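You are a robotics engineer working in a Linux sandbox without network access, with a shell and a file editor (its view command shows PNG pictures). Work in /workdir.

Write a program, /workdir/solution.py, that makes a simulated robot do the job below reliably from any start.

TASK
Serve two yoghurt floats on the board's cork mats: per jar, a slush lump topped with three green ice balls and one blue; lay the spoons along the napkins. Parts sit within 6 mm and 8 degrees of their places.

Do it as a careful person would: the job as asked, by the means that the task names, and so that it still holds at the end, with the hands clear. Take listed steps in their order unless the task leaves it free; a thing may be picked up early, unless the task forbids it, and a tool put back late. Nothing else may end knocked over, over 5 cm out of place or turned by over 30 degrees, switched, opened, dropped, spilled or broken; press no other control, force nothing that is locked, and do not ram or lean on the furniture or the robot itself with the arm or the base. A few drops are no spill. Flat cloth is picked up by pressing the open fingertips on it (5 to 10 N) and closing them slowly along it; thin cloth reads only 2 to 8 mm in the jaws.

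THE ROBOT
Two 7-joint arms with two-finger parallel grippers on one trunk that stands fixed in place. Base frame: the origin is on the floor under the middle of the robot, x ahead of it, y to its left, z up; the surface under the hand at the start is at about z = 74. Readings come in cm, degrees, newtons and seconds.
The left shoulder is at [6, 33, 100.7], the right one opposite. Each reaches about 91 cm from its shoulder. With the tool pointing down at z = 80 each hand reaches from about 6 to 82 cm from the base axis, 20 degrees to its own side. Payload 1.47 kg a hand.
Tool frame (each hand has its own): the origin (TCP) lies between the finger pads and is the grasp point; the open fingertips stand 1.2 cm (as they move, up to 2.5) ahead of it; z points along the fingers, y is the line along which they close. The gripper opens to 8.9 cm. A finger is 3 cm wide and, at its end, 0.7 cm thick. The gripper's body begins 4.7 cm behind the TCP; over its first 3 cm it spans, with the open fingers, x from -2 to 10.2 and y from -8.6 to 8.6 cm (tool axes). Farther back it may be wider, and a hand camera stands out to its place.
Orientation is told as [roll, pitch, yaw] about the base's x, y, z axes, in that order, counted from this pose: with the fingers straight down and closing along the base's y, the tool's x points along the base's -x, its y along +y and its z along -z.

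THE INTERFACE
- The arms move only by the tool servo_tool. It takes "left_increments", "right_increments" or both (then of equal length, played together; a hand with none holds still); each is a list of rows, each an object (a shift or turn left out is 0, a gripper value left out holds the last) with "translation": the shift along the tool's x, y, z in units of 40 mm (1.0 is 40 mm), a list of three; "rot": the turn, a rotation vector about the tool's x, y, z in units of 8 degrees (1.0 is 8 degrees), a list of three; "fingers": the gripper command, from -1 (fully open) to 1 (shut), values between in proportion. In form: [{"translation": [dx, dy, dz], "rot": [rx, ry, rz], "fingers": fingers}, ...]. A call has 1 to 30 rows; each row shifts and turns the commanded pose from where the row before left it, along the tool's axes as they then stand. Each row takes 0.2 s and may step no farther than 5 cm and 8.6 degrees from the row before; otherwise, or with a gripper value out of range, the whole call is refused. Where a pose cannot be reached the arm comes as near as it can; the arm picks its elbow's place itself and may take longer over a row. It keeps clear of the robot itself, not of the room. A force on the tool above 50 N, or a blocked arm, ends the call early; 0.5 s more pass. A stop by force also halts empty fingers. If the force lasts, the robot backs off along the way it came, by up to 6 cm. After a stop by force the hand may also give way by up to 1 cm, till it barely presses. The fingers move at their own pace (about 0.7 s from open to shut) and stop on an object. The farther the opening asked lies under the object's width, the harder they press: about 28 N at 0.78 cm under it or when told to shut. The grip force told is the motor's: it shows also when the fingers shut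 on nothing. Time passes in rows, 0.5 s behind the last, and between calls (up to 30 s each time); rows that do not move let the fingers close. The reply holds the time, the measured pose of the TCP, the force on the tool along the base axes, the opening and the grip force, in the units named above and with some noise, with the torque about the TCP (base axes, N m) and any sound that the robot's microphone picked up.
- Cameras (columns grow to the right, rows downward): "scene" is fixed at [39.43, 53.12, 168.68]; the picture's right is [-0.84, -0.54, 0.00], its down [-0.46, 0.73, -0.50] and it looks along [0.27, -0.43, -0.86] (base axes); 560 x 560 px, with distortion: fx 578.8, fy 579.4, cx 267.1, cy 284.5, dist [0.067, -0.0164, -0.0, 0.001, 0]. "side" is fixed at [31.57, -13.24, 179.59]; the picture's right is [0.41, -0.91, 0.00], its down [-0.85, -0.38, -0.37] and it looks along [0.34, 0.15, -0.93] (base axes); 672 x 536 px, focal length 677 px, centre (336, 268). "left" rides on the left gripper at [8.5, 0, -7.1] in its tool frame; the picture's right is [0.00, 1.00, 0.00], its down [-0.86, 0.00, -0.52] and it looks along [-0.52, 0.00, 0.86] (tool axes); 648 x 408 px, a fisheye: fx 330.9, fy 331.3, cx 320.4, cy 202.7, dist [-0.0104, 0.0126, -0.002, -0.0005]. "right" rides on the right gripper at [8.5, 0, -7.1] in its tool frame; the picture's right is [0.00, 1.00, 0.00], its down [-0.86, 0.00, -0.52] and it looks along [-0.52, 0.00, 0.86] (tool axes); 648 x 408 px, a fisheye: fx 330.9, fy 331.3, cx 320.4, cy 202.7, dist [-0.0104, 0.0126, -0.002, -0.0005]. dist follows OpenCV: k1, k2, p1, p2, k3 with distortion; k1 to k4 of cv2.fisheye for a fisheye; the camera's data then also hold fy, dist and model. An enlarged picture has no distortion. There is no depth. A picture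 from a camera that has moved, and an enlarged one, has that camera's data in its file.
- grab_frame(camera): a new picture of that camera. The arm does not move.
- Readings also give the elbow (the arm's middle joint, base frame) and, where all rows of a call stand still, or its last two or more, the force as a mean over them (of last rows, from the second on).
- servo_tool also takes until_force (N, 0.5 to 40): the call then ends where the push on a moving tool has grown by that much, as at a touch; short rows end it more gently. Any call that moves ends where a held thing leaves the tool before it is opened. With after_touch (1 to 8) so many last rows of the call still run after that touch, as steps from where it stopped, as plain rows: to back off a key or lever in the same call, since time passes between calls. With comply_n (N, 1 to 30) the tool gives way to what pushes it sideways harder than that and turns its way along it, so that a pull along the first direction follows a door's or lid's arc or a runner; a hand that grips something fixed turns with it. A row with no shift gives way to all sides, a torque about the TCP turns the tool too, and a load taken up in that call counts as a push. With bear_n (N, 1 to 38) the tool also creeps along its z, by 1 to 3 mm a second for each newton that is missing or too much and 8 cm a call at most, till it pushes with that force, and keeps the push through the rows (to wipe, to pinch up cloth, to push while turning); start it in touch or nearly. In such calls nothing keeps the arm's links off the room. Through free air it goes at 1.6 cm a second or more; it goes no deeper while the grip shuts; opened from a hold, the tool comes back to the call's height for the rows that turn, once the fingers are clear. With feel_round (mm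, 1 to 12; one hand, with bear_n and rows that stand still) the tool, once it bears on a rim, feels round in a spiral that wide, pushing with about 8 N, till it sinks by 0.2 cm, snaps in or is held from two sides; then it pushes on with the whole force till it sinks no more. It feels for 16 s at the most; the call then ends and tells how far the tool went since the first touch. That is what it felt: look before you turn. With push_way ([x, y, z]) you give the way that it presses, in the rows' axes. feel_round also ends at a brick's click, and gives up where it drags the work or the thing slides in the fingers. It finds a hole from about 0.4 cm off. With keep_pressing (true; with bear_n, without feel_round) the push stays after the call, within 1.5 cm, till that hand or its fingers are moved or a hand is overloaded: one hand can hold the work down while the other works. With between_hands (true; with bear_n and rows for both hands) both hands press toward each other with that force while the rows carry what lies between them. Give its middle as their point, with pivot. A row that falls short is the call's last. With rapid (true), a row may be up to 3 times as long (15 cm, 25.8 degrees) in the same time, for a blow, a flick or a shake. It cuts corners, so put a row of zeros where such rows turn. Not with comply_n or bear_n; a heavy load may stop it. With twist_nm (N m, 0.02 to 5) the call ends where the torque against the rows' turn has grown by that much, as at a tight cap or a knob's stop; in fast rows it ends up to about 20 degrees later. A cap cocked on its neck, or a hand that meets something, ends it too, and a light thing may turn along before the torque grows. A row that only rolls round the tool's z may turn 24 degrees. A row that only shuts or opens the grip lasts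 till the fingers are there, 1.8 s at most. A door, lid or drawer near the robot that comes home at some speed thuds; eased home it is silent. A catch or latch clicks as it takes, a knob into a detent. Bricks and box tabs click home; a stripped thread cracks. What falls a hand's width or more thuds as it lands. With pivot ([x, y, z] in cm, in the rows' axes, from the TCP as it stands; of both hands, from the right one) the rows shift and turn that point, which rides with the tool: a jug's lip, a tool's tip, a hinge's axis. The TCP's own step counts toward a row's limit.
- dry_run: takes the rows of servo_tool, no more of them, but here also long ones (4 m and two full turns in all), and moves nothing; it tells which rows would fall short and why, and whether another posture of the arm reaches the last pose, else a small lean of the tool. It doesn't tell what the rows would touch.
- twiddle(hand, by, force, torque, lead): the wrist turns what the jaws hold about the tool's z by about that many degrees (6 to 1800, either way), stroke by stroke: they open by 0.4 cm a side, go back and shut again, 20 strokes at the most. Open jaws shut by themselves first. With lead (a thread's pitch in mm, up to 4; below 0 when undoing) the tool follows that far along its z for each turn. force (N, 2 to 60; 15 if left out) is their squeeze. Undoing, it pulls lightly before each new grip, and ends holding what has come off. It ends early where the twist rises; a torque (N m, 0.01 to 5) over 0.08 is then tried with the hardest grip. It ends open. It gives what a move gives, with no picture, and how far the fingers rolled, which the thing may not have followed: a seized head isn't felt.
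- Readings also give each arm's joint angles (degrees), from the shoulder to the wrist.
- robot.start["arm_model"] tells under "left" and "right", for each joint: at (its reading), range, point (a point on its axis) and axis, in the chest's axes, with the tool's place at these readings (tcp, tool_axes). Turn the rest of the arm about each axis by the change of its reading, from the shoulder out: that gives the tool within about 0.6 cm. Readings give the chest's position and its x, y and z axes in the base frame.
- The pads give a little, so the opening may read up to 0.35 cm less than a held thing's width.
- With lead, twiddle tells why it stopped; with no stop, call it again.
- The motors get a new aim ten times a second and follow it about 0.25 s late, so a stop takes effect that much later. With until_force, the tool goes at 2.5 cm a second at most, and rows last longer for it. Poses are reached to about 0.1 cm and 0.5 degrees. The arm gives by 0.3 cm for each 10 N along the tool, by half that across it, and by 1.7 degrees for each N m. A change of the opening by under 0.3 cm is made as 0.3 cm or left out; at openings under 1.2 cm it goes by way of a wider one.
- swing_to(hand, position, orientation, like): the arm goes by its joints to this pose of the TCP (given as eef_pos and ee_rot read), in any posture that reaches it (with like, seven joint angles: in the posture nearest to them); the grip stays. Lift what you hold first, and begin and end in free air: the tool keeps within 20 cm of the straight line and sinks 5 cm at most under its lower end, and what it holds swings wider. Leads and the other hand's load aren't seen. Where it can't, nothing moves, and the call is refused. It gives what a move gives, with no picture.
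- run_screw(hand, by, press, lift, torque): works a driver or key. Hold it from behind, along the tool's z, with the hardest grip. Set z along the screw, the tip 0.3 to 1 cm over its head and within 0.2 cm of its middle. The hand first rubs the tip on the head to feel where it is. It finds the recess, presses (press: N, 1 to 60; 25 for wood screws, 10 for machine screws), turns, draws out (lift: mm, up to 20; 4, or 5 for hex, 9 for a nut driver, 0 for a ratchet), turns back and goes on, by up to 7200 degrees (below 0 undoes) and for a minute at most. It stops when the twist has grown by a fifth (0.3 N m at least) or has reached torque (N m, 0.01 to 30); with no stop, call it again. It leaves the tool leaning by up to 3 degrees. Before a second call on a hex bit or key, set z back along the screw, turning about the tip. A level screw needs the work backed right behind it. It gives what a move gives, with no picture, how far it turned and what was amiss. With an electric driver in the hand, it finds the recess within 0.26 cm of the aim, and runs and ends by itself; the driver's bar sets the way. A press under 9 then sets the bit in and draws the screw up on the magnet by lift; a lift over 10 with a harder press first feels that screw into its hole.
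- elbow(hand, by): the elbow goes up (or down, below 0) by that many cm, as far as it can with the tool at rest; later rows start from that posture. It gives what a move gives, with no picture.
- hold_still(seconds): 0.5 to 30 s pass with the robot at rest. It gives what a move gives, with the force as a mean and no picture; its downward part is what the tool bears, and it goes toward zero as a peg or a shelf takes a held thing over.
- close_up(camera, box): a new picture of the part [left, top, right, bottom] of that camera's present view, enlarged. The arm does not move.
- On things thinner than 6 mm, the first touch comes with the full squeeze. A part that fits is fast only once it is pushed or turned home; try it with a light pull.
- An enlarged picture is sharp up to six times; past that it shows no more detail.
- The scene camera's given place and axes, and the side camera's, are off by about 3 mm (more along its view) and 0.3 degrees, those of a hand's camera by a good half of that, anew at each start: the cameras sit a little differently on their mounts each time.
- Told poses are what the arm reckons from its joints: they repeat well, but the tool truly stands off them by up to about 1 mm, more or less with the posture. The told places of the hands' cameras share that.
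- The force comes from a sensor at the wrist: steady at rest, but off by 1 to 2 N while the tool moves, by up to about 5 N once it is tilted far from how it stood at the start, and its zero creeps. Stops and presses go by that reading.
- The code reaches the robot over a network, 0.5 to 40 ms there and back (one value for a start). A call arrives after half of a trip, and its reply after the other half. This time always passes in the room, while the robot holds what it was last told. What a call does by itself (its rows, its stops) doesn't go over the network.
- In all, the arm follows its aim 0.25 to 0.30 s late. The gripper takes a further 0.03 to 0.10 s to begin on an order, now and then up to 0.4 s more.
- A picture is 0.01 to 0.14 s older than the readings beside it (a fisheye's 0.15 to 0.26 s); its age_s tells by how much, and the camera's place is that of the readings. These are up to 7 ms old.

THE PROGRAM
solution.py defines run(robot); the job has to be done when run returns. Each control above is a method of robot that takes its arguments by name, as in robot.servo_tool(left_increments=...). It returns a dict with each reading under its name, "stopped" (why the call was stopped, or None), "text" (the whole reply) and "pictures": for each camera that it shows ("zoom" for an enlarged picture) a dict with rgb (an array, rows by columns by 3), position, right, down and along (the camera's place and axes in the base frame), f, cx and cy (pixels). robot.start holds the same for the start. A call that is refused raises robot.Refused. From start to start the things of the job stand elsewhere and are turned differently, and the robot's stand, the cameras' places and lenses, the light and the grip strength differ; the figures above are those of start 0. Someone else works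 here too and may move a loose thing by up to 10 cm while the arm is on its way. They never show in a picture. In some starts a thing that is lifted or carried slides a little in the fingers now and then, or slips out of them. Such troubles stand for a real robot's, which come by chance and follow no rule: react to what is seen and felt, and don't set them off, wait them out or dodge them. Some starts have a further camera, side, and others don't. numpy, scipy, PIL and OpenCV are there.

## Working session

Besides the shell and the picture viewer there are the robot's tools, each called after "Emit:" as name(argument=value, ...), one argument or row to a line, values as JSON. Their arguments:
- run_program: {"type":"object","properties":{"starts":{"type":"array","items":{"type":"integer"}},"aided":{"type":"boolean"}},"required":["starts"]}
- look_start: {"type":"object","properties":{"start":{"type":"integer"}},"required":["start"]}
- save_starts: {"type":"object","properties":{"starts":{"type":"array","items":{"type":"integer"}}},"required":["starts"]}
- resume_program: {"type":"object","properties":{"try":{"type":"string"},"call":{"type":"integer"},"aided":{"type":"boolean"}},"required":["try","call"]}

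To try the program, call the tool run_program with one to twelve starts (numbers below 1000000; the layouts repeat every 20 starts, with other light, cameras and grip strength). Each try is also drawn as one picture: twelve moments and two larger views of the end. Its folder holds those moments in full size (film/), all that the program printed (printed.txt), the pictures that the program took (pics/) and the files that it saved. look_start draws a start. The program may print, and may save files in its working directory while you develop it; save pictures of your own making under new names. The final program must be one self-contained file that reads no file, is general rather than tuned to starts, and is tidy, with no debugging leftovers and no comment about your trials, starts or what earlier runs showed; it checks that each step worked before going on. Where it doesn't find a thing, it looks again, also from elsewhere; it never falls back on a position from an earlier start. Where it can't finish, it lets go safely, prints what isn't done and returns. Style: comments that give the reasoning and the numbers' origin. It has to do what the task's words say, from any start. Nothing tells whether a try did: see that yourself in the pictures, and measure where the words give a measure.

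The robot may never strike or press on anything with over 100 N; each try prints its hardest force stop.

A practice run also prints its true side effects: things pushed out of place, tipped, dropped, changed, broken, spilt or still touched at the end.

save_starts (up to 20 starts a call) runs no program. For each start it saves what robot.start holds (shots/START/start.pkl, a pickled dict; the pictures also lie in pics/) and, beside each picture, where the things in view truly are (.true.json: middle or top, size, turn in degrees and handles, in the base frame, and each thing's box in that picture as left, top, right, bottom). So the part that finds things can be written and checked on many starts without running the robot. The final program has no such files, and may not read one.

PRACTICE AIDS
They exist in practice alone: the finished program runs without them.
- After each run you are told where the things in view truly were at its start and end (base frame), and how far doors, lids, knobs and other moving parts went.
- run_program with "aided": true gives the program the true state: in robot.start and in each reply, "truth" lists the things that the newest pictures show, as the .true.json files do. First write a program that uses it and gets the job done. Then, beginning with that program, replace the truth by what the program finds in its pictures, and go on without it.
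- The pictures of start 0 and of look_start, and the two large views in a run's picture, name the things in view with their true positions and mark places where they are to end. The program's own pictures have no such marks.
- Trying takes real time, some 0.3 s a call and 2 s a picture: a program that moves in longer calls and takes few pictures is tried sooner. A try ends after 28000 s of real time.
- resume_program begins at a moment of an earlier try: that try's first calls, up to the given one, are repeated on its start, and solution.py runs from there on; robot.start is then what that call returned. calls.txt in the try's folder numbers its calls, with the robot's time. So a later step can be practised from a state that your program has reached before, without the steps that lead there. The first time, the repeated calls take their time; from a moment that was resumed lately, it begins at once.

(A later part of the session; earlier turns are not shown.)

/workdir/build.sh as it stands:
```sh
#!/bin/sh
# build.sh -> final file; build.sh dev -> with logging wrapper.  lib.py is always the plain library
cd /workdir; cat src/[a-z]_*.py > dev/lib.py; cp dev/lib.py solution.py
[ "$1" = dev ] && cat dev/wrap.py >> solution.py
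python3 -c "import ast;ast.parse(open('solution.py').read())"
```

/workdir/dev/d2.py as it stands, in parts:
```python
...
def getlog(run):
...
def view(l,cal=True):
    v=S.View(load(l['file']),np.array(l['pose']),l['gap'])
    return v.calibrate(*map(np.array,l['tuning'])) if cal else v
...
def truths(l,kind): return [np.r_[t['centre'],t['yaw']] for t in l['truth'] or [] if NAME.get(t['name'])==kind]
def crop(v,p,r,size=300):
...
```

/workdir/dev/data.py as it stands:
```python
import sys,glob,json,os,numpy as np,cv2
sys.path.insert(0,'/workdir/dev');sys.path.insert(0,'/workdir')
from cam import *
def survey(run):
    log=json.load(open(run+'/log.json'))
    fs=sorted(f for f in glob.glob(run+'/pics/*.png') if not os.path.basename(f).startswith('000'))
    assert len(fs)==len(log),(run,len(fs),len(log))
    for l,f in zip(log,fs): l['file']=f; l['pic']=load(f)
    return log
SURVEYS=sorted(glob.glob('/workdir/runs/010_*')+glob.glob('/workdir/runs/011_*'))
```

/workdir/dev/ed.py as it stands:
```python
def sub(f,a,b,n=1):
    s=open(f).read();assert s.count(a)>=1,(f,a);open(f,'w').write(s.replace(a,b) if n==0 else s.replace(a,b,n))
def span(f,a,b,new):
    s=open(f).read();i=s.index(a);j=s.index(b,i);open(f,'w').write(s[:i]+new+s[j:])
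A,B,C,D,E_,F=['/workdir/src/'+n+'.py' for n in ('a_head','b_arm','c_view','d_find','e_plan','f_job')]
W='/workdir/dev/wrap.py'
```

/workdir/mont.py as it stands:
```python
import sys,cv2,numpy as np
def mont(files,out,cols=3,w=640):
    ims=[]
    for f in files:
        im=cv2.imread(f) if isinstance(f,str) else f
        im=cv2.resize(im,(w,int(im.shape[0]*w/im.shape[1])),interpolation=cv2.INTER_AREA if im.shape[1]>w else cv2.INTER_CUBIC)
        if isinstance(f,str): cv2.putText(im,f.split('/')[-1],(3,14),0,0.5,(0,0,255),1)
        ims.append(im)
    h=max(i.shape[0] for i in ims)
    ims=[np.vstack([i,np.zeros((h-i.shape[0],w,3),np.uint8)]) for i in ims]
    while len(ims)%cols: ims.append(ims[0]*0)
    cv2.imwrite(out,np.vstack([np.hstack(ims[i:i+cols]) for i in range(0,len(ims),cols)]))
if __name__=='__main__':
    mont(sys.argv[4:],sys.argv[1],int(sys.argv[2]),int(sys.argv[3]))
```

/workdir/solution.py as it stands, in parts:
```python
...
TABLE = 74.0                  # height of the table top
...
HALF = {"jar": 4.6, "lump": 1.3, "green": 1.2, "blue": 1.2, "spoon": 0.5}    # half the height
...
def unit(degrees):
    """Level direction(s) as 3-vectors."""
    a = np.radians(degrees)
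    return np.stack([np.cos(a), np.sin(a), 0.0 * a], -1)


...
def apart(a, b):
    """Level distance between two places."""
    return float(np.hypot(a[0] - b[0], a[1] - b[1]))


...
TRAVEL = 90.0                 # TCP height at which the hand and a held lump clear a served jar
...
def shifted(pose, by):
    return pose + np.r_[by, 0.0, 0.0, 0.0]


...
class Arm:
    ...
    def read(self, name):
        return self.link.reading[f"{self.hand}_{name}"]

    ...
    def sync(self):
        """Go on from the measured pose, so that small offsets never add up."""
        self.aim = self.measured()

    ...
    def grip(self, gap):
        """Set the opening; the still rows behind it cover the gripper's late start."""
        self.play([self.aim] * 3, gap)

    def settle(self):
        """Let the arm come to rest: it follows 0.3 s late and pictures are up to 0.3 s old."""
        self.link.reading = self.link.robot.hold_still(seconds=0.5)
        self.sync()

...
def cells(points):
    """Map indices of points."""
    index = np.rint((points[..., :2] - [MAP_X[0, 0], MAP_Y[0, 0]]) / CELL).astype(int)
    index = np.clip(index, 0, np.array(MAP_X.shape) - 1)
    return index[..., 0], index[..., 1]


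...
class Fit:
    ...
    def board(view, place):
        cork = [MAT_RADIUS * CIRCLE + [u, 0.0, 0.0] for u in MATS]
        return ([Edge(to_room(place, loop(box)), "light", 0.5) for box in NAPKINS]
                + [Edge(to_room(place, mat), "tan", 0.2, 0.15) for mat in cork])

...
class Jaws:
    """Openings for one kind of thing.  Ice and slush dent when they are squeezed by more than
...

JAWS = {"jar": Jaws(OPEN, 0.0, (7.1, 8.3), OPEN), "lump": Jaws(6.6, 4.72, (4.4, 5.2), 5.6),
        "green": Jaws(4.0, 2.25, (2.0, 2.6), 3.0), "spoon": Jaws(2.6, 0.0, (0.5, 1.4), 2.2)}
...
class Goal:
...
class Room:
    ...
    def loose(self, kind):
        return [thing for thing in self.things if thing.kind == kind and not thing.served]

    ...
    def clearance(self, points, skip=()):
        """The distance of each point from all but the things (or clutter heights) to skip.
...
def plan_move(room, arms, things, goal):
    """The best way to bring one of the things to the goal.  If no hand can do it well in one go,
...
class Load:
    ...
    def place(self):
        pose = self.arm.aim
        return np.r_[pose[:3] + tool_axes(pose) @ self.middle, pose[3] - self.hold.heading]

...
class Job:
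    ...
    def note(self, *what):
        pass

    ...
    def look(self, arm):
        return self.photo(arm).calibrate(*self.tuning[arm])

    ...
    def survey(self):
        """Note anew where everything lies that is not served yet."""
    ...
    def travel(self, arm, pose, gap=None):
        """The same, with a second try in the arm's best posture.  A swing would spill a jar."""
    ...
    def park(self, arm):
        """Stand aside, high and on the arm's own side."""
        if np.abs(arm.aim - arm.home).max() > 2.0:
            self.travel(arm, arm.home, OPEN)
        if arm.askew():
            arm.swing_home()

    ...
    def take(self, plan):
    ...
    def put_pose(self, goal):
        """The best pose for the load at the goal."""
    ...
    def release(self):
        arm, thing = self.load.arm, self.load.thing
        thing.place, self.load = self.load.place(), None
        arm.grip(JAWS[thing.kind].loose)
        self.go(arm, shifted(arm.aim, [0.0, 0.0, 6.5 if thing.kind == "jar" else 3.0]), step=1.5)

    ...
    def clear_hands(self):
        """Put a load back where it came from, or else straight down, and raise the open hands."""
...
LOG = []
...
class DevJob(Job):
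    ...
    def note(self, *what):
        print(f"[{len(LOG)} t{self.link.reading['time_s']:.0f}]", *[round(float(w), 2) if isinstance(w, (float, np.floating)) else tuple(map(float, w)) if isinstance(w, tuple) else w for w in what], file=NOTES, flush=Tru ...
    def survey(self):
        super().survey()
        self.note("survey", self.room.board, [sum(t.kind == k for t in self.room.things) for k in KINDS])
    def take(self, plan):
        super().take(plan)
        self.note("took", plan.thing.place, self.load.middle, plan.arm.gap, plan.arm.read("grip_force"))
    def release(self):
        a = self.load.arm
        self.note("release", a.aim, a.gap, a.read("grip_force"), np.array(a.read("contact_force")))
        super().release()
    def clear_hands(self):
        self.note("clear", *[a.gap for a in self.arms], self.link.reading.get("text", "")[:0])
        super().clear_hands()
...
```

```bash
cd /workdir && ls dev | tr '\n' ' '; ls runs | cut -c1-3 | uniq | tr '\n' ' '; grep -il "dent\|squash\|crush" runs/*/* 2>/dev/null | head; ls runs/024_start127; for r in 004 005 006 007 008 009; do for d in runs/${r}_*; do echo "== $d"; head -c 700 $d/printed.txt; done; done 2>/dev/null | cut -c1-160 | head -70
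```

```text
cam.py d2.py data.py drops.py ed.py ev.py lib.py lib0.py rep.sh survey_run.py t.py t_board.py t_cal.py t_cal2.py t_col.py t_find.py t_flip.py t_ldrop.py t_plan.py t_reg.py t_relay.py t_shape.py t_sp.py t_stroke.py t_tilt.py t_top.py wrap.py x1.py x2.py x_drop.py 002 003 004 005 006 009 010 011 012 013 014 015 016 017 018 019 020 021 022 023 024 runs/012_start0/solution.py
runs/012_start1/solution.py
runs/013_start3/solution.py
runs/014_start0/solution.py
runs/014_start1/solution.py
runs/014_start3/solution.py
runs/015_start21/solution.py
runs/016_start0/solution.py
runs/016_start1/solution.py
runs/016_start2/solution.py
calls.txt
film
film.png
notes.txt
pics
printed.txt
solution.py
== runs/004_start0
left t 1.2 aim [ 30  20 100] at [29.99, 19.99, 99.99] [-0.1, -0.1, 0.1] F [-0.2, 0.2, 0.2] gap 8.88 0.1  []
right t 4.1 aim [ 46 -12  96] at [45.98, -12.07, 95.91] [0.2, 0.0, -90.1] F [-0.3, -0.3, 0.4] gap 8.88 0.1  []
right t 7.1 aim [46  0 89] at [45.99, 0.02, 89.02] [0.3, 0.0, -179.1] F [-0.4, 0.2, -0.4] gap 8.88 0.2  []
left t 9.2 aim [34 20 92] at [33.82, 19.83, 92.64] [0.2, -51.0, -0.1] F [-2.3, 2.4, 2.7] gap 8.88 0.1  []
left t 10.9 aim [34  0 92] at [33.8, -0.17, 92.59] [0.3, -50.9, -0.1] F [-1.9, 2.8, 2.7] gap 8.88 0.0  []
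grip 8.9 right t 11.7 aim None at [46.0, -0.01, 89.0] [0.2, 0.0, -178.9] F [-0.2, 0.1, 0.2] gap 8.88 0.1  []
right t 12.7 aim None at [46.0, -0.01, 89.0] [0.2, 0.== runs/005_start3
right t 1.6 aim [ 40 -35 100] at [39.97, -35.03, 99.95] [0.1, 0.0, 0.1] F [-0.1, 0.1, -0.1] gap 8.88 0.1  []
left t 3.1 aim [60.1 30.2 92. ] at [60.18, 30.21, 92.07] [0.0, 0.3, 30.0] F [0.5, -0.4, 0.2] gap 8.88 0.0  []
left t 4.1 aim [60.1 30.2 84. ] at [60.11, 30.21, 84.0] [0.0, 0.2, 30.0] F [0.5, 0.4, -0.2] gap 8.88 0.0  []
left t 5.5 aim [60.1 30.2 80. ] at [60.13, 30.11, 79.91] [-0.1, 0.2, 29.9] F [0.2, -0.4, 0.2] gap 8.88 0.1  []
grip 7.0 left t 7.2 aim None at [60.11, 30.24, 80.05] [-0.1, 0.1, 30.0] F [-1.1, 0.4, 3.4] gap 7.68 27.8  []
left t 8.7 aim None at [60.1, 30.25, 80.05] [-0.1, 0.1, 30.0] F [0.9, 0.3, 2.0] gap 7.68 28.3  []
left t 10.2 aim [60.1 30.2 85. ] at [60.08, 30.24, 85.== runs/006_start3
right t 97.9 aim [ 41.2 -13.8  92. ] at [41.21, -13.85, 92.01] [-0.1, 0.1, -29.9] F [0.2, -0.3, 0.0] gap 4.04 0.0  []
right t 99.2 aim [ 41.2  -13.8   79.34] at [41.2, -13.82, 79.31] [0.0, 0.2, -29.8] F [-0.3, 0.1, -0.2] gap 4.04 0.1  []
right t 100.2 aim [ 41.2  -13.8   77.34] at [41.18, -13.8, 77.28] [0.1, 0.2, -29.7] F [-0.1, 0.1, 0.0] gap 4.04 0.0  []
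grip 2.1 right t 101.8 aim None at [41.17, -13.8, 77.28] [0.1, 0.2, -29.7] F [-0.1, 0.0, -0.1] gap 2.2 3.4 stopped in row 3 (right hand): the held thing left th
right t 103.7 aim [ 41.2 -13.8  90. ] at [41.21, -13.82, 90.02] [0.2, 0.1, -29.7] F [-0.1, -0.1, -0.4] gap 2.16 1.7  []
right t == runs/007_*
== runs/008_*
== runs/009_start0
left t 1.2 aim [ 30  20 100] at [30.01, 19.94, 99.96] [-0.1, -0.1, 0.1] F [-0.3, 0.5, 0.1] gap 8.88 0.1  []
right t 4.1 aim [ 50 -12  96] at [50.03, -12.03, 95.98] [0.2, 0.0, -90.0] F [-0.5, -0.1, 0.4] gap 8.88 0.1  []
right t 7.1 aim [60  0 86] at [60.03, -0.11, 86.03] [0.3, -0.1, -179.2] F [-0.1, 0.1, 0.3] gap 8.88 0.2  []
left t 8.8 aim [30 20 96] at [30.03, 19.97, 96.03] [0.1, -45.2, 9.8] F [-2.1, 1.5, 3.1] gap 8.88 0.1  []
left t 10.7 aim [36  0 98] at [35.7, 0.96, 97.91] [0.1, -54.3, 10.0] F [-2.0, 2.6, 2.8] gap 8.88 0.1  []
grip 7.7 right t 11.7 aim None at [59.96, -0.05, 85.99] [0.2, -0.1, -179.0] F [-0.2, -0.1, -0.2] gap 7.68 0.1  []
right t 12.7 aim None at [59.96, -0.05, 85.99] [0
```

```bash
cd /workdir && grep -h "grip " runs/005_start3/printed.txt runs/006_start3/printed.txt | cut -c1-20,75-200 | head -40; cat > dev/x_dent.py <<'E'

def run(robot):
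    job=DevJob(robot);job.clear_hands();job.survey();room=job.room
    last={62:4.62,43:4.52,58:4.42,69:4.2}[int(round(room.board[0]))]
    for lump in room.loose('lump'):
        try:
            plan=plan_move(room,job.arms,[lump],Goal(lump.place));arm=plan.arm
            job.take(plan)
            for a in [x for x in (4.72,4.62,4.52,4.42,4.3,4.2) if x>=last]+[4.72]:
                arm.grip(5.6);arm.grip(a);arm.settle();g=arm.gap,arm.read('grip_force');job.link.reading=robot.hold_still(seconds=8.)
                job.note('SQ',a,*g,arm.gap,arm.read('grip_force'))
            job.release();job.look(arm)
        except Trouble: job.clear_hands()
E
./build.sh dev && cat dev/x_dent.py >> solution.py
```

```text
grip 7.0 left t 7.2 [-1.1, 0.4, 3.4] gap 7.68 27.8  []
grip 8.9 left t 23.5 [-0.1, -0.2, -0.2] gap 8.84 0.0  []
grip 7.0 left t 32.6 [0.1, 0.1, 0.4] gap 7.72 27.6  []
grip 8.9 left t 46.2 [0.1, 0.5, 0.4] gap 8.84 0.0  []
grip 5.4 left t 56.4F [0.1, -0.2, -0.2] gap 5.36 0.1  []
grip 5.1 left t 58.1F [0.1, 0.0, -0.1] gap 5.04 0.0  []
grip 4.8 left t 59.1F [-0.1, -0.1, 0.0] gap 4.84 2.0  []
grip 4.5 left t 60.2 [-0.4, 0.1, 2.3] gap 4.72 7.3  []
grip 5.6 left t 69.0 [-0.1, -0.1, -0.1] gap 5.6 0.1  []
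grip 5.4 left t 78.0 [0.0, 0.1, 0.0] gap 5.4 0.0  []
grip 5.1 left t 79.0 [0.0, 0.1, -0.1] gap 5.08 0.0  []
grip 4.8 left t 80.0 [-0.2, 0.2, 0.1] gap 4.84 1.5  []
grip 4.5 left t 80.9 [-0.1, 0.3, 0.5] gap 4.72 6.7  []
grip 5.6 left t 90.6 [-0.1, 0.0, -0.2] gap 5.6 0.1  []
grip 2.1 right t 101 F [-0.1, 0.0, -0.1] gap 2.2 3.4 stopped in row 3 (right hand): the held thing left the tool; the commanded pose is now the me
grip 4 right t 109.50.3, 0.0, -0.3] gap 4.0 0.1  []
grip 2.1 right t 119] F [-0.3, 0.2, -0.1] gap 2.16 2.1  []
grip 4 right t 127.9 [-0.2, 0.0, -0.1] gap 4.0 0.0  []
grip 2.1 right t 139F [0.0, 0.3, -0.1] gap 2.2 3.3 stopped in row 3 (right hand): the held thing left the tool; the commanded pose is now the meas
grip 4 right t 146.3[0.1, 0.1, 0.0] gap 4.0 0.0  []
grip 2.1 right t 159] F [-0.2, -0.1, 0.0] gap 2.16 2.3  []
grip 4 right t 168.0[-0.1, 0.0, -0.2] gap 4.0 0.1  []
```

Emit:
run_program(
  starts=[169,106,127,211],
)

```text
start 169: the program ran to its end; ended at 164 s after 85 calls; force stops 0; side effects: none; picture: runs/025_start169/film.png
truly, at the start (base frame, cm): serving board middle [61.5, -1.6, 74.9], turned -97.0 degrees; glass jar middle [82.7, 17.2, 78.6], turned 86.0 degrees; slush lump middle [56.2, 30.4, 75.7], turned -125.0 degrees; float spoon middle [71.4, -26.4, 76.1], turned -87.0 degrees; green ice ball middle [39.4, -9.7, 75.2], turned -155.0 degrees; green ice ball middle [50.0, -44.8, 75.2], turned -50.0 degrees; green ice ball middle [31.0, -21.4, 75.2], turned 159.0 degrees; blue ice ball middle [49.7, 7.0, 75.2], turned -97.0 degrees; glass jar middle [84.1, 31.7, 78.6], turned 138.0 degrees; slush lump middle [51.7, 23.9, 75.7], turned -125.0 degrees; float spoon middle [71.6, -31.6, 76.1],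 turned -87.0 degrees; green ice ball middle [44.7, -18.5, 75.2], turned -91.0 degrees; green ice ball middle [76.0, -19.0, 75.2], turned 168.0 degrees; green ice ball middle [59.7, -43.2, 75.2], turned -35.0 degrees; blue ice ball middle [45.7, -34.8, 75.2], turned -89.0 degrees; ice ball mould middle [55.5, -29.0, 74.4], turned -90.0 degrees
truly, at the end (base frame, cm): serving board middle [61.5, -1.6, 74.9], turned -97.0 degrees; glass jar middle [82.7, 17.2, 78.6], turned 86.0 degrees; slush lump middle [56.2, 30.4, 75.7], turned -125.0 degrees; float spoon middle [71.4, -26.4, 76.1], turned -87.0 degrees; green ice ball middle [39.4, -9.7, 75.2], turned -155.0 degrees; green ice ball middle [50.0, -44.8, 75.2], turned -50.0 degrees; green ice ball middle [31.0, -21.4, 75.2], turned 159.0 degrees; blue ice ball middle [49.7, 7.0, 75.2], turned -97.0 degrees; glass jar middle [84.1, 31.7, 78.6], turned 138.0 degrees; slush lump middle [51.7, 23.8, 75.7], turned -125.0 degrees; float spoon middle [71.6, -31.6, 76.1], turned -87.0 degrees; green ice ball middle [44.7, -18.5, 75.2], turned -91.0 degrees; green ice ball middle [76.0, -19.0, 75.2], turned 168.0 degrees; green ice ball middle [59.7, -43.2, 75.2], turned -35.0 degrees; blue ice ball middle [45.7, -34.8, 75.2], turned -89.0 degrees; slush dish middle [53.9, 27.1, 74.4], turned -125.0 degrees

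start 106: the program ran to its end; ended at 179 s after 90 calls; force stops 0; side effects: none; picture: runs/025_start106/film.png
truly, at the start (base frame, cm): serving board middle [43.5, 2.9, 74.9], turned 10.0 degrees; glass jar middle [57.3, 42.0, 78.6], turned -148.0 degrees; slush lump middle [58.8, 28.7, 75.7], turned -54.0 degrees; float spoon middle [70.8, -23.1, 76.1], turned -81.0 degrees; green ice ball middle [66.9, -8.2, 75.2], turned -153.0 degrees; green ice ball middle [51.1, -11.8, 75.2], turned 31.0 degrees; green ice ball middle [33.7, -27.9, 75.2], turned -101.0 degrees; blue ice ball middle [48.9, -42.2, 75.2], turned 130.0 degrees; glass jar middle [75.9, 15.7, 78.6], turned 85.0 degrees; slush lump middle [63.5, 22.2, 75.7], turned -54.0 degrees; float spoon middle [71.7, -28.2, 76.1], turned -81.0 degrees; green ice ball middle [44.5, -21.5, 75.2], turned -67.0 degrees; green ice ball middle [51.4, -31.1, 75.7], turned -2.0 degrees; green ice ball middle [73.7, -14.5, 75.2], turned -89.0 degrees; blue ice ball middle [61.1, -46.7, 75.2], turned -144.0 degrees; ice ball mould middle [53.7, -28.8, 74.4], turned -86.0 degrees
truly, at the end (base frame, cm): serving board middle [43.5, 2.9, 74.9], turned 10.0 degrees; glass jar middle [57.3, 42.0, 78.6], turned -148.0 degrees; slush lump middle [58.8, 28.8, 75.7], turned -54.0 degrees; float spoon middle [70.8, -23.1, 76.1], turned -81.0 degrees; green ice ball middle [66.9, -8.2, 75.2], turned -153.0 degrees; green ice ball middle [51.1, -11.8, 75.2], turned 31.0 degrees; green ice ball middle [33.7, -27.9, 75.2], turned -101.0 degrees; blue ice ball middle [48.9, -42.2, 75.2], turned 130.0 degrees; glass jar middle [75.9, 15.7, 78.6], turned 85.0 degrees; slush lump middle [63.5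, 22.3, 75.7], turned -55.0 degrees; float spoon middle [71.7, -28.2, 76.1], turned -81.0 degrees; green ice ball middle [44.5, -21.5, 75.2], turned -67.0 degrees; green ice ball middle [51.4, -31.1, 75.7], turned -2.0 degrees; green ice ball middle [73.7, -14.5, 75.2], turned -89.0 degrees; blue ice ball middle [61.1, -46.7, 75.2], turned -144.0 degrees; slush dish middle [61.1, 25.4, 74.4], turned -54.0 degrees

start 127: the program ran to its end; ended at 210 s after 100 calls; force stops 0; side effects: none; picture: runs/025_start127/film.png
truly, at the start (base frame, cm): serving board middle [58.0, 10.0, 74.9], turned -90.0 degrees; glass jar middle [75.1, 45.6, 78.6], turned 17.0 degrees; slush lump middle [52.0, 44.0, 75.7], turned -80.0 degrees; float spoon middle [73.7, -20.1, 76.1], turned -98.0 degrees; green ice ball middle [47.2, -3.9, 75.2], turned -84.0 degrees; green ice ball middle [47.2, 19.7, 75.2], turned 46.0 degrees; green ice ball middle [42.7, -33.6, 75.2], turned -124.0 degrees; blue ice ball middle [44.6, -11.0, 75.2], turned -85.0 degrees; glass jar middle [72.2, 11.3, 78.6], turned -56.0 degrees; slush lump middle [53.4, 36.1, 75.7], turned -80.0 degrees; float spoon middle [73.0, -25.2, 76.1], turned -98.0 degrees; green ice ball middle [76.0, 2.3, 75.2], turned -157.0 degrees; green ice ball middle [44.6, -28.4, 75.2], turned 172.0 degrees; green ice ball middle [63.9, -34.3, 75.2], turned -8.0 degrees; blue ice ball middle [70.5, -1.0, 75.2], turned 173.0 degrees; slush dish middle [52.7, 40.0, 74.4], turned -80.0 degrees
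truly, at the end (base frame, cm): serving board middle [58.0, 10.0, 74.9], turned -90.0 degrees; glass jar middle [75.1, 45.6, 78.6], turned 17.0 degrees; slush lump middle [51.9, 44.0, 75.7], turned -80.0 degrees; float spoon middle [73.7, -20.1, 76.1], turned -98.0 degrees; green ice ball middle [47.2, -3.9, 75.2], turned -84.0 degrees; green ice ball middle [47.2, 19.7, 75.2], turned 46.0 degrees; green ice ball middle [42.7, -33.6, 75.2], turned -124.0 degrees; blue ice ball middle [44.6, -11.0, 75.2], turned -85.0 degrees; glass jar middle [72.2, 11.3, 78.6], turned -56.0 degrees; slush lump middle [53.4, 36.1, 75.7], turned -80.0 degrees; float spoon middle [73.0, -25.2, 76.1], turned -98.0 degrees; green ice ball middle [76.0, 2.3, 75.2], turned -157.0 degrees; green ice ball middle [44.6, -28.4, 75.2], turned 172.0 degrees; green ice ball middle [63.9, -34.3, 75.2], turned -8.0 degrees; blue ice ball middle [70.5, -1.0, 75.2], turned 173.0 degrees; slush dish middle [52.7, 40.0, 74.4], turned -80.0 degrees

start 211: the program ran to its end; ended at 257 s after 115 calls; force stops 0; side effects: none; picture: runs/025_start211/film.png
truly, at the start (base frame, cm): serving board middle [69.4, 17.4, 74.9], turned -84.0 degrees; glass jar middle [52.7, 23.5, 78.6], turned -166.0 degrees; slush lump middle [53.4, 51.0, 75.7], turned -59.0 degrees; float spoon middle [80.8, -5.4, 76.1], turned -75.0 degrees; green ice ball middle [69.1, -3.5, 75.2], turned 161.0 degrees; green ice ball middle [47.1, -22.6, 75.2], turned 86.0 degrees; green ice ball middle [41.4, -27.9, 75.2], turned -56.0 degrees; blue ice ball middle [36.3, -7.7, 75.2], turned 85.0 degrees; glass jar middle [78.3, 53.1, 78.6], turned 116.0 degrees; slush lump middle [57.5, 44.1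, 75.7], turned -59.0 degrees; float spoon middle [82.1, -10.4, 76.1], turned -75.0 degrees; green ice ball middle [73.1, -25.4, 75.2], turned 169.0 degrees; green ice ball middle [47.8, 14.2, 75.2], turned 138.0 degrees; green ice ball middle [41.2, 7.5, 75.2], turned 51.0 degrees; blue ice ball middle [49.0, 8.7, 75.2], turned -100.0 degrees; slush dish middle [55.4, 47.6, 74.4], turned -59.0 degrees
truly, at the end (base frame, cm): serving board middle [69.4, 17.4, 74.9], turned -84.0 degrees; glass jar middle [52.7, 23.5, 78.6], turned -166.0 degrees; slush lump middle [53.5, 51.0, 75.7], turned -61.0 degrees; float spoon middle [80.8, -5.4, 76.1], turned -75.0 degrees; green ice ball middle [69.1, -3.5, 75.2], turned 161.0 degrees; green ice ball middle [47.1, -22.6, 75.2], turned 86.0 degrees; green ice ball middle [41.4, -27.9, 75.2], turned -56.0 degrees; blue ice ball middle [36.3, -7.7, 75.2], turned 85.0 degrees; glass jar middle [78.3, 53.1, 78.6], turned 116.0 degrees; slush lump middle [57.5, 44.1, 75.7], turned -59.0 degrees; float spoon middle [82.1, -10.4, 76.1], turned -75.0 degrees; green ice ball middle [73.1, -25.4, 75.2], turned 169.0 degrees; green ice ball middle [47.8, 14.2, 75.2], turned 138.0 degrees; green ice ball middle [41.2, 7.5, 75.2], turned 51.0 degrees; blue ice ball middle [49.0, 8.7, 75.2], turned -100.0 degrees; slush dish middle [55.4, 47.6, 74.4], turned -59.0 degrees
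```

```bash
cd /workdir && for r in runs/025_*; do echo $r; grep -E "SQ|TROUB|servo" $r/notes.txt | cut -d']' -f2 | tr '\n' '|'; echo; done
```

```text
runs/025_start106
 SQ 4.72 4.8 3.0 4.8 2.6| SQ 4.62 4.76 4.9 4.76 4.2| SQ 4.52 4.76 4.8 4.76 5.3| SQ 4.72 4.84 2.7 4.84 2.5| SQ 4.72 4.84 2.4 4.84 2.7| SQ 4.62 4.8 4.8 4.8 4.0| SQ 4.52 4.76 6.5 4.76 6.1| SQ 4.72 4.84 2.9 4.84 2.8|
runs/025_start127
 SQ 4.72 4.83 3.0 4.83 2.4| SQ 4.62 4.81 5.0 4.81 4.2| SQ 4.52 4.77 6.6 4.77 7.0| SQ 4.42 4.77 7.1 4.77 7.5| SQ 4.72 4.83 3.2 4.83 3.3| SQ 4.72 4.81 2.6 4.81 2.9| SQ 4.62 4.77 3.3 4.77 3.8| SQ 4.52 4.77 5.0 4.77 5.0| SQ 4.42 4.72 6.9 4.72 7.0| SQ 4.72 4.81 2.0 4.81 2.0|
runs/025_start169
 SQ 4.72 4.88 3.2 4.88 2.4| SQ 4.62 4.84 3.7 4.84 3.5| SQ 4.72 4.88 2.9 4.88 2.6| SQ 4.72 4.84 2.1 4.84 2.6| SQ 4.62 4.8 4.0 4.8 3.6| SQ 4.72 4.84 2.3 4.84 3.3|
runs/025_start211
 SQ 4.72 4.84 2.8 4.84 3.0| SQ 4.62 4.76 5.9 4.76 5.8| SQ 4.52 4.72 8.1 4.72 8.0| SQ 4.42 4.72 9.5 4.72 9.4| SQ 4.3 4.64 13.9 4.64 13.7| SQ 4.2 4.64 15.7 4.64 15.2| 138.7| SQ 4.72 4.8 3.0 4.8 2.4| SQ 4.72 4.84 2.7 4.84 2.9| SQ 4.62 4.8 4.1 4.8 3.8| SQ 4.52 4.72 7.9 4.72 7.5| SQ 4.42 4.68 8.9 4.68 9.0| SQ 4.3 4.64 13.9 4.64 14.3| SQ 4.2 4.64 15.7 4.64 14.7| 244.1| SQ 4.72 4.84 2.6 4.84 1.5|
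```

```bash
cd /workdir && python3 - <<'E'
import sys;sys.path.insert(0,'dev')
from ed import *
sub(E_,'"lump": Jaws(6.6, 4.72, (4.4, 5.2), 5.6)','"lump": Jaws(6.6, 4.52, (4.6, 5.2), 6.6)')
E
cat > dev/x_fall.py <<'E'

NM={'jar':'glass jar','lump':'slush lump','green':'green ice ball','blue':'blue ice ball','spoon':'float spoon'}
def run(robot):
    job=DevJob(robot);job.clear_hands();job.survey();room=job.room
    kind={62:'green',43:'spoon',58:'jar',69:'spoon'}[int(round(room.board[0]))]
    for n in range(14):
        try:
            step=(4.,2.)[n%2];z=(TRAVEL,TRAVEL,80.,80.)[n%4]
            things=room.loose(kind)
            if not things: job.note('NONE');break
            P=np.array(list(itertools.product(np.arange(36.,70.,2),np.arange(-40.,41.,2),[TABLE])))
            thing=min(things,key=lambda t:apart(t.place,[45,0]))
            c=np.minimum(room.clearance(P,(TABLE,thing)),12)*room.area[cells(P)]-0.1*np.abs(P[:,1])-.1*np.abs(P[:,0]-45)
            spot=Goal(np.r_[P[c.argmax()][:2],TABLE+HALF[kind],thing.place[3]])
            plan=plan_move(room,job.arms,[thing],spot);arm=plan.arm
            job.take(plan)
            p=job.put_pose(plan.goal)
            if kind=='jar': p[2]+=(2.6,4.,6.,2.6)[n%4];step=2.
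            else: p[2]=z
            d=unit(90.)*np.sign(p[1]+.01)
            job.travel(arm,shifted(p,2*step*d))
            before=robot.grab_frame(camera='scene')['truth']
            poses=[shifted(p,(2-k)*step*d) for k in range(1,5)]
            rows=arm.rows(poses);rows[1]['fingers']=-1.
            job.load=None
            job.link.reading=robot.servo_tool(**{arm.hand+'_increments':rows});arm.sync()
            job.clear_hands()
            for a in job.arms: job.park(a)
            T=robot.grab_frame(camera='scene')['truth']
            new=[t for t in T if t['name']==NM[kind] and all(np.abs(np.subtract(t['centre'],b['centre'])).max()>.15 for b in before)]
            job.note('FALL',kind,step,p[2],[(np.subtract(t['centre'],np.r_[p[:2],0]).round(1).tolist(),t['tilt']) for t in new])
            job.survey()
        except (Trouble,robot.Refused) as t:
            job.clear_hands();job.survey()
    json.dump(LOG, open('log.json', 'w'))
E
./build.sh dev && cat dev/x_fall.py >> solution.py
```

```text
(no output)
```

Emit:
run_program(
  starts=[169,106,127,211],
  aided=true,
)

```text
start 169: the program ran to its end; ended at 907 s after 643 calls; force stops 0; side effects: none; picture: runs/026_start169/film.png
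truly, at the start (base frame, cm): serving board middle [61.5, -1.6, 74.9], turned -97.0 degrees; glass jar middle [82.7, 17.2, 78.6], turned 86.0 degrees; slush lump middle [56.2, 30.4, 75.7], turned -125.0 degrees; float spoon middle [71.4, -26.4, 76.1], turned -87.0 degrees; green ice ball middle [39.4, -9.7, 75.2], turned -155.0 degrees; green ice ball middle [50.0, -44.8, 75.2], turned -50.0 degrees; green ice ball middle [31.0, -21.4, 75.2], turned 159.0 degrees; blue ice ball middle [49.7, 7.0, 75.2], turned -97.0 degrees; glass jar middle [84.1, 31.7, 78.6], turned 138.0 degrees; slush lump middle [51.7, 23.9, 75.7], turned -125.0 degrees; float spoon middle [71.6, -31.6, 76.1], turned -87.0 degrees; green ice ball middle [44.7, -18.5, 75.2], turned -91.0 degrees; green ice ball middle [76.0, -19.0, 75.2], turned 168.0 degrees; green ice ball middle [59.7, -43.2, 75.2], turned -35.0 degrees; blue ice ball middle [45.7, -34.8, 75.2], turned -89.0 degrees; ice ball mould middle [55.5, -29.0, 74.4], turned -90.0 degrees
truly, at the end (base frame, cm): serving board middle [61.5, -1.6, 74.9], turned -97.0 degrees; glass jar middle [82.7, 17.2, 78.6], turned 86.0 degrees; slush lump middle [56.2, 30.4, 75.7], turned -125.0 degrees; float spoon middle [71.4, -26.4, 76.1], turned -87.0 degrees; green ice ball middle [40.2, 19.7, 75.2], turned -129.0 degrees; green ice ball middle [50.0, -44.8, 75.2], turned -50.0 degrees; green ice ball middle [31.0, -21.4, 75.2], turned 159.0 degrees; blue ice ball middle [49.7, 7.0, 75.2], turned -97.0 degrees; glass jar middle [84.1, 31.7, 78.6], turned 138.0 degrees; slush lump middle [51.7, 23.9, 75.7], turned -125.0 degrees; float spoon middle [71.6, -31.6, 76.1], turned -87.0 degrees; green ice ball middle [38.9, 1.9, 75.2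], turned -26.0 degrees; green ice ball middle [76.0, -19.0, 75.2], turned 168.0 degrees; green ice ball middle [59.7, -43.2, 75.2], turned -35.0 degrees; blue ice ball middle [45.7, -34.8, 75.2], turned -89.0 degrees; ice ball mould middle [55.5, -29.0, 74.4], turned -90.0 degrees

start 106: the program ran to its end; ended at 888 s after 642 calls; force stops 0; side effects: none; picture: runs/026_start106/film.png
truly, at the start (base frame, cm): serving board middle [43.5, 2.9, 74.9], turned 10.0 degrees; glass jar middle [57.3, 42.0, 78.6], turned -148.0 degrees; slush lump middle [58.8, 28.7, 75.7], turned -54.0 degrees; float spoon middle [70.8, -23.1, 76.1], turned -81.0 degrees; green ice ball middle [66.9, -8.2, 75.2], turned -153.0 degrees; green ice ball middle [51.1, -11.8, 75.2], turned 31.0 degrees; green ice ball middle [33.7, -27.9, 75.2], turned -101.0 degrees; blue ice ball middle [48.9, -42.2, 75.2], turned 130.0 degrees; glass jar middle [75.9, 15.7, 78.6], turned 85.0 degrees; slush lump middle [63.5, 22.2, 75.7], turned -54.0 degrees; float spoon middle [71.7, -28.2, 76.1], turned -81.0 degrees; green ice ball middle [44.5, -21.5, 75.2], turned -67.0 degrees; green ice ball middle [51.4, -31.1, 75.7], turned -2.0 degrees; green ice ball middle [73.7, -14.5, 75.2], turned -89.0 degrees; blue ice ball middle [61.1, -46.7, 75.2], turned -144.0 degrees; ice ball mould middle [53.7, -28.8, 74.4], turned -86.0 degrees
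truly, at the end (base frame, cm): serving board middle [43.5, 2.9, 74.9], turned 10.0 degrees; glass jar middle [57.3, 42.0, 78.6], turned -148.0 degrees; slush lump middle [58.8, 28.7, 75.7], turned -54.0 degrees; float spoon middle [40.1, 22.6, 74.5], turned -7.0 degrees; green ice ball middle [66.9, -8.2, 75.2], turned -153.0 degrees; green ice ball middle [51.1, -11.8, 75.2], turned 31.0 degrees; green ice ball middle [33.7, -27.9, 75.2], turned -101.0 degrees; blue ice ball middle [48.9, -42.2, 75.2], turned 130.0 degrees; glass jar middle [75.9, 15.7, 78.6], turned 85.0 degrees; slush lump middle [63.5, 22.2, 75.7], turned -54.0 degrees; float spoon middle [71.7, -28.2, 76.1], turned -81.0 degrees; green ice ball middle [44.5, -21.5, 75.2], turned -67.0 degrees; green ice ball middle [51.4, -31.1, 75.7], turned -2.0 degrees; green ice ball middle [73.7, -14.5, 75.2], turned -89.0 degrees; blue ice ball middle [61.1, -46.7, 75.2], turned -144.0 degrees; ice ball mould middle [53.7, -28.8, 74.4], turned -86.0 degrees

start 127: the program ran to its end; ended at 936 s after 650 calls; force stops 0; side effects: none; picture: runs/026_start127/film.png
truly, at the start (base frame, cm): serving board middle [58.0, 10.0, 74.9], turned -90.0 degrees; glass jar middle [75.1, 45.6, 78.6], turned 17.0 degrees; slush lump middle [52.0, 44.0, 75.7], turned -80.0 degrees; float spoon middle [73.7, -20.1, 76.1], turned -98.0 degrees; green ice ball middle [47.2, -3.9, 75.2], turned -84.0 degrees; green ice ball middle [47.2, 19.7, 75.2], turned 46.0 degrees; green ice ball middle [42.7, -33.6, 75.2], turned -124.0 degrees; blue ice ball middle [44.6, -11.0, 75.2], turned -85.0 degrees; glass jar middle [72.2, 11.3, 78.6], turned -56.0 degrees; slush lump middle [53.4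, 36.1, 75.7], turned -80.0 degrees; float spoon middle [73.0, -25.2, 76.1], turned -98.0 degrees; green ice ball middle [76.0, 2.3, 75.2], turned -157.0 degrees; green ice ball middle [44.6, -28.4, 75.2], turned 172.0 degrees; green ice ball middle [63.9, -34.3, 75.2], turned -8.0 degrees; blue ice ball middle [70.5, -1.0, 75.2], turned 173.0 degrees; slush dish middle [52.7, 40.0, 74.4], turned -80.0 degrees
truly, at the end (base frame, cm): serving board middle [58.0, 10.0, 74.9], turned -90.0 degrees; glass jar middle [34.8, -4.1, 78.6], turned 29.0 degrees; slush lump middle [52.0, 44.0, 75.7], turned -80.0 degrees; float spoon middle [73.7, -20.1, 76.1], turned -98.0 degrees; green ice ball middle [47.2, -3.9, 75.2], turned -84.0 degrees; green ice ball middle [47.2, 19.7, 75.2], turned 46.0 degrees; green ice ball middle [42.7, -33.6, 75.2], turned -124.0 degrees; blue ice ball middle [44.6, -11.0, 75.2], turned -85.0 degrees; glass jar middle [32.8, 12.1, 78.2], turned 42.0 degrees; slush lump middle [53.4, 36.1, 75.7], turned -80.0 degrees; float spoon middle [73.0, -25.2, 76.1], turned -98.0 degrees; green ice ball middle [76.0, 2.3, 75.2], turned -157.0 degrees; green ice ball middle [44.6, -28.4, 75.2], turned 172.0 degrees; green ice ball middle [63.9, -34.3, 75.2], turned -8.0 degrees; blue ice ball middle [70.5, -1.0, 75.2], turned 173.0 degrees; ice ball mould middle [55.5, -19.0, 74.4], turned -90.0 degrees

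start 211: the program ran to its end; ended at 919 s after 640 calls; force stops 0; side effects: none; picture: runs/026_start211/film.png
truly, at the start (base frame, cm): serving board middle [69.4, 17.4, 74.9], turned -84.0 degrees; glass jar middle [52.7, 23.5, 78.6], turned -166.0 degrees; slush lump middle [53.4, 51.0, 75.7], turned -59.0 degrees; float spoon middle [80.8, -5.4, 76.1], turned -75.0 degrees; green ice ball middle [69.1, -3.5, 75.2], turned 161.0 degrees; green ice ball middle [47.1, -22.6, 75.2], turned 86.0 degrees; green ice ball middle [41.4, -27.9, 75.2], turned -56.0 degrees; blue ice ball middle [36.3, -7.7, 75.2], turned 85.0 degrees; glass jar middle [78.3, 53.1, 78.6], turned 116.0 degrees; slush lump middle [57.5, 44.1, 75.7], turned -59.0 degrees; float spoon middle [82.1, -10.4, 76.1], turned -75.0 degrees; green ice ball middle [73.1, -25.4, 75.2], turned 169.0 degrees; green ice ball middle [47.8, 14.2, 75.2], turned 138.0 degrees; green ice ball middle [41.2, 7.5, 75.2], turned 51.0 degrees; blue ice ball middle [49.0, 8.7, 75.2], turned -100.0 degrees; slush dish middle [55.4, 47.6, 74.4], turned -59.0 degrees
truly, at the end (base frame, cm): serving board middle [69.4, 17.4, 74.9], turned -84.0 degrees; glass jar middle [52.7, 23.5, 78.6], turned -166.0 degrees; slush lump middle [53.4, 51.0, 75.7], turned -59.0 degrees; float spoon middle [36.5, 21.1, 74.5], turned -40.0 degrees; green ice ball middle [69.1, -3.5, 75.2], turned 161.0 degrees; green ice ball middle [47.1, -22.6, 75.2], turned 86.0 degrees; green ice ball middle [41.4, -27.9, 75.2], turned -56.0 degrees; blue ice ball middle [36.3, -7.7, 75.2], turned 85.0 degrees; glass jar middle [78.3, 53.1, 78.6], turned 116.0 degrees; slush lump middle [57.5, 44.1, 75.7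], turned -59.0 degrees; float spoon middle [82.1, -10.4, 76.1], turned -75.0 degrees; green ice ball middle [73.1, -25.4, 75.2], turned 169.0 degrees; green ice ball middle [47.8, 14.2, 75.2], turned 138.0 degrees; green ice ball middle [41.2, 7.5, 75.2], turned 51.0 degrees; blue ice ball middle [49.0, 8.7, 75.2], turned -100.0 degrees; ice ball mould middle [55.5, -14.0, 74.4], turned -90.0 degrees
```

```bash
cd /workdir; for r in runs/026_*; do echo $r; grep -E "FALL|TROUB|NONE" $r/notes.txt | cut -c1-120; grep survey $r/notes.txt | cut -d[ -f4 | uniq -c | tr '\n' ' '; done
```

```text
runs/026_start106
[10 t79] FALL spoon 4.0 90.0 [([4.3, 2.3, 74.5], 0)]
[20 t137] FALL spoon 2.0 90.0 [([2.8, 0.4, 74.5], 0)]
[30 t196] FALL spoon 4.0 80.0 [([2.7, 3.2, 74.5], 0)]
[40 t253] FALL spoon 2.0 80.0 [([2.4, 0.1, 74.5], 0)]
[50 t310] FALL spoon 4.0 90.0 [([3.0, -0.4, 74.5], 0)]
[60 t370] FALL spoon 2.0 90.0 [([2.4, 3.1, 74.5], 0)]
[70 t435] FALL spoon 4.0 80.0 [([2.6, 2.7, 74.5], 0)]
[80 t499] FALL spoon 2.0 80.0 [([2.8, 2.4, 74.5], 0)]
[90 t563] FALL spoon 4.0 90.0 [([1.0, 4.3, 74.5], 180)]
[100 t626] FALL spoon 2.0 90.0 [([3.0, 1.5, 74.5], 180)]
[110 t687] FALL spoon 4.0 80.0 [([2.6, 3.8, 74.5], 180)]
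[120 t746] FALL spoon 2.0 80.0 [([3.0, 1.4, 74.5], 180)]
[130 t803] FALL spoon 4.0 90.0 [([2.9, 2.4, 74.5], 0)]
[140 t864] FALL spoon 2.0 90.0 [([1.0, 3.3, 74.5], 0)]
     15 2, 2, 6, 2, 2] runs/026_start127
TROUBLE the jar is not where it was
[19 t127] FALL jar 2.0 83.65 [([-1.0, -0.6, 78.6], 0)]
[29 t188] FALL jar 2.0 85.72 [([1.0, 1.1, 78.6], 0)]
[39 t256] FALL jar 2.0 82.31 [([1.4, 0.5, 78.6], 0)]
[49 t320] FALL jar 2.0 82.32 [([1.3, -0.1, 78.6], 0)]
[59 t384] FALL jar 2.0 83.74 [([1.1, -0.4, 78.6], 0)]
[69 t449] FALL jar 2.0 85.73 [([-5.2, 6.1, 78.2], 79)]
[79 t524] FALL jar 2.0 82.3 [([1.5, -0.5, 78.6], 0)]
[89 t588] FALL jar 2.0 82.32 [([-1.3, -1.8, 78.6], 0)]
[99 t656] FALL jar 2.0 83.73 [([-1.1, -1.8, 78.6], 0)]
[109 t720] FALL jar 2.0 85.8 [([0.7, -2.0, 78.6], 0)]
[119 t784] FALL jar 2.0 82.34 [([-0.3, 2.2, 78.6], 0)]
[129 t852] FALL jar 2.0 82.28 [([-1.3, -0.9, 78.6], 0)]
[139 t914] FALL jar 2.0 83.76 [([-1.2, -0.1, 78.6], 0)]
      7 2, 2, 6, 2, 2]       8 1, 2, 6, 2, 2] runs/026_start169
[10 t78] FALL green 4.0 90.0 [([0.9, -11.2, 75.2], 41)]
[20 t135] FALL green 2.0 90.0 [([0.2, 0.3, 75.2], 42)]
[30 t194] FALL green 4.0 80.0 [([2.1, 19.8, 75.2], 4)]
[40 t258] FALL green 2.0 80.0 [([0.1, -4.1, 75.2], 75)]
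[50 t318] FALL green 4.0 90.0 [([1.1, -10.9, 75.2], 104)]
[60 t378] FALL green 2.0 90.0 [([-0.1, -0.2, 75.2], 20)]
[70 t442] FALL green 4.0 80.0 [([1.3, -13.6, 75.2], 157)]
[80 t509] FALL green 2.0 80.0 [([0.5, -2.2, 75.2], 20)]
[90 t569] FALL green 4.0 90.0 [([-0.4, 17.1, 75.2], 38)]
[100 t633] FALL green 2.0 90.0 [([-0.2, 2.0, 75.2], 96)]
[110 t696] FALL green 4.0 80.0 [([-1.4, -17.4, 75.2], 145)]
[120 t758] FALL green 2.0 80.0 [([0.3, -1.5, 75.2], 20)]
[130 t823] FALL green 4.0 90.0 [([0.4, 11.2, 75.2], 64)]
[140 t882] FALL green 2.0 90.0 [([0.9, 1.9, 75.2], 80)]
     15 2, 2, 6, 2, 2] runs/026_start211
[10 t80] FALL spoon 4.0 90.0 [([3.8, 2.6, 74.5], 0)]
[20 t139] FALL spoon 2.0 90.0 [([2.1, 3.1, 74.5], 0)]
[30 t203] FALL spoon 4.0 80.0 [([1.6, 6.8, 74.5], 0)]
[40 t266] FALL spoon 2.0 80.0 [([1.8, 3.9, 74.5], 0)]
[50 t328] FALL spoon 4.0 90.0 [([3.9, 1.6, 74.5], 0)]
[60 t390] FALL spoon 2.0 90.0 [([1.3, 0.1, 74.5], 0)]
[70 t457] FALL spoon 4.0 80.0 [([1.3, 5.9, 74.5], 0)]
[80 t521] FALL spoon 2.0 80.0 [([1.8, 4.7, 74.5], 0)]
[90 t585] FALL spoon 4.0 90.0 [([1.9, 5.2, 74.5], 0)]
[100 t647] FALL spoon 2.0 90.0 [([-0.7, 4.6, 74.5], 180)]
[110 t710] FALL spoon 4.0 80.0 [([1.3, 5.3, 74.5], 180)]
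[120 t774] FALL spoon 2.0 80.0 [([1.6, 3.8, 74.5], 180)]
[130 t835] FALL spoon 4.0 90.0 [([3.8, 3.5, 74.5], 0)]
[140 t895] FALL spoon 2.0 90.0 [([2.3, 3.1, 74.5], 0)]
     15 2, 2, 6, 2, 2] 
```

```bash
cd /workdir/dev && grep -B3 -A6 "held thing" ../runs/022_start148/notes.txt | cut -c1-170; cat > t_s148.py <<'E'
from d2 import *
log=getlog('022_start148');ims=[]
i=[k for k,l in enumerate(log) if 'sweep' in l['by']]
last=log[-16:]
for l in last:
    if 'sweep' not in l['by']: continue
    T=[t for t in l['truth'] if t['name']=='float spoon' and t['tilt']>20]
    if T and l['hand']=='right':
        v=view(l);print(T[0],v.eye);im,d=crop(v,np.array(T[0]['centre']),12,400);ims.append(im)
ims=ims[:3]
for l in log[::-1]:
    if 'take' in l['by'] and l['gap']<6 and truths(l,'spoon'):
        v=view(l);ims.append(cv2.resize(np.asarray(v.picture['rgb'])[:,120:528,::-1],(400,400)));break
cv2.imwrite('/tmp/m.png',np.hstack(ims))
E
python3 t_s148.py
```

```text
[86 t917] check spoon 1 [ 0.07 -0.02  0.03 -0.21] 0.21
[86 t917] plan spoon 2 right [ 70.61 -35.78  76.1  274.75] (-2.8, 90.0, 24.0, 0.0) 90.0 24.0 -1.85
[88 t932] took [ 70.58 -35.76  76.1  274.64] [ 2.51 -0.    3.98] 1.09 22.1
   servo: stopped in row 8 (right hand): the held thing left the tool; the commanded pose is now the measured one [] 933.7
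TROUBLE the spoon slipped out of the fingers
[88 t934] clear 8.88 0.0 
[96 t962] survey [ 58.07  -4.95  75.68 270.07] [2, 0, 0, 0, 1]
[97 t972] check jar 1 [  -0.02    0.06    0.02 -270.07] 0.0
[98 t981] rim [-0.07  0.03] 0.72 1.0
[98 t981] stock [ 0.02 -0.24] [1.43 1.5 ] [ 1.29 -1.09] [-1.17  1.57] [-1.13 -1.23] off 0.24 0.35 0.15 0.35 0.09
{'name': 'float spoon', 'centre': [68.0, -31.5, 75.7], 'size': [2.5, 14.2, 1.0], 'yaw': 5.0, 'tilt': 88, 'foot_top_z': [74.0, 77.4]} [ 57.92 -10.1   98.75]
{'name': 'float spoon', 'centre': [68.0, -31.5, 75.7], 'size': [2.5, 14.2, 1.0], 'yaw': 5.0, 'tilt': 88, 'foot_top_z': [74.0, 77.4]} [ 43.72  37.91 110.94]
{'name': 'float spoon', 'centre': [68.0, -31.5, 75.7], 'size': [2.5, 14.2, 1.0], 'yaw': 5.0, 'tilt': 88, 'foot_top_z': [74.0, 77.4]} [ 68.68  37.87 111.08]
{'name': 'float spoon', 'centre': [68.0, -31.5, 75.7], 'size': [2.5, 14.2, 1.0], 'yaw': 5.0, 'tilt': 88, 'foot_top_z': [74.0, 77.4]} [ 68.77 -38.24 111.13]
```

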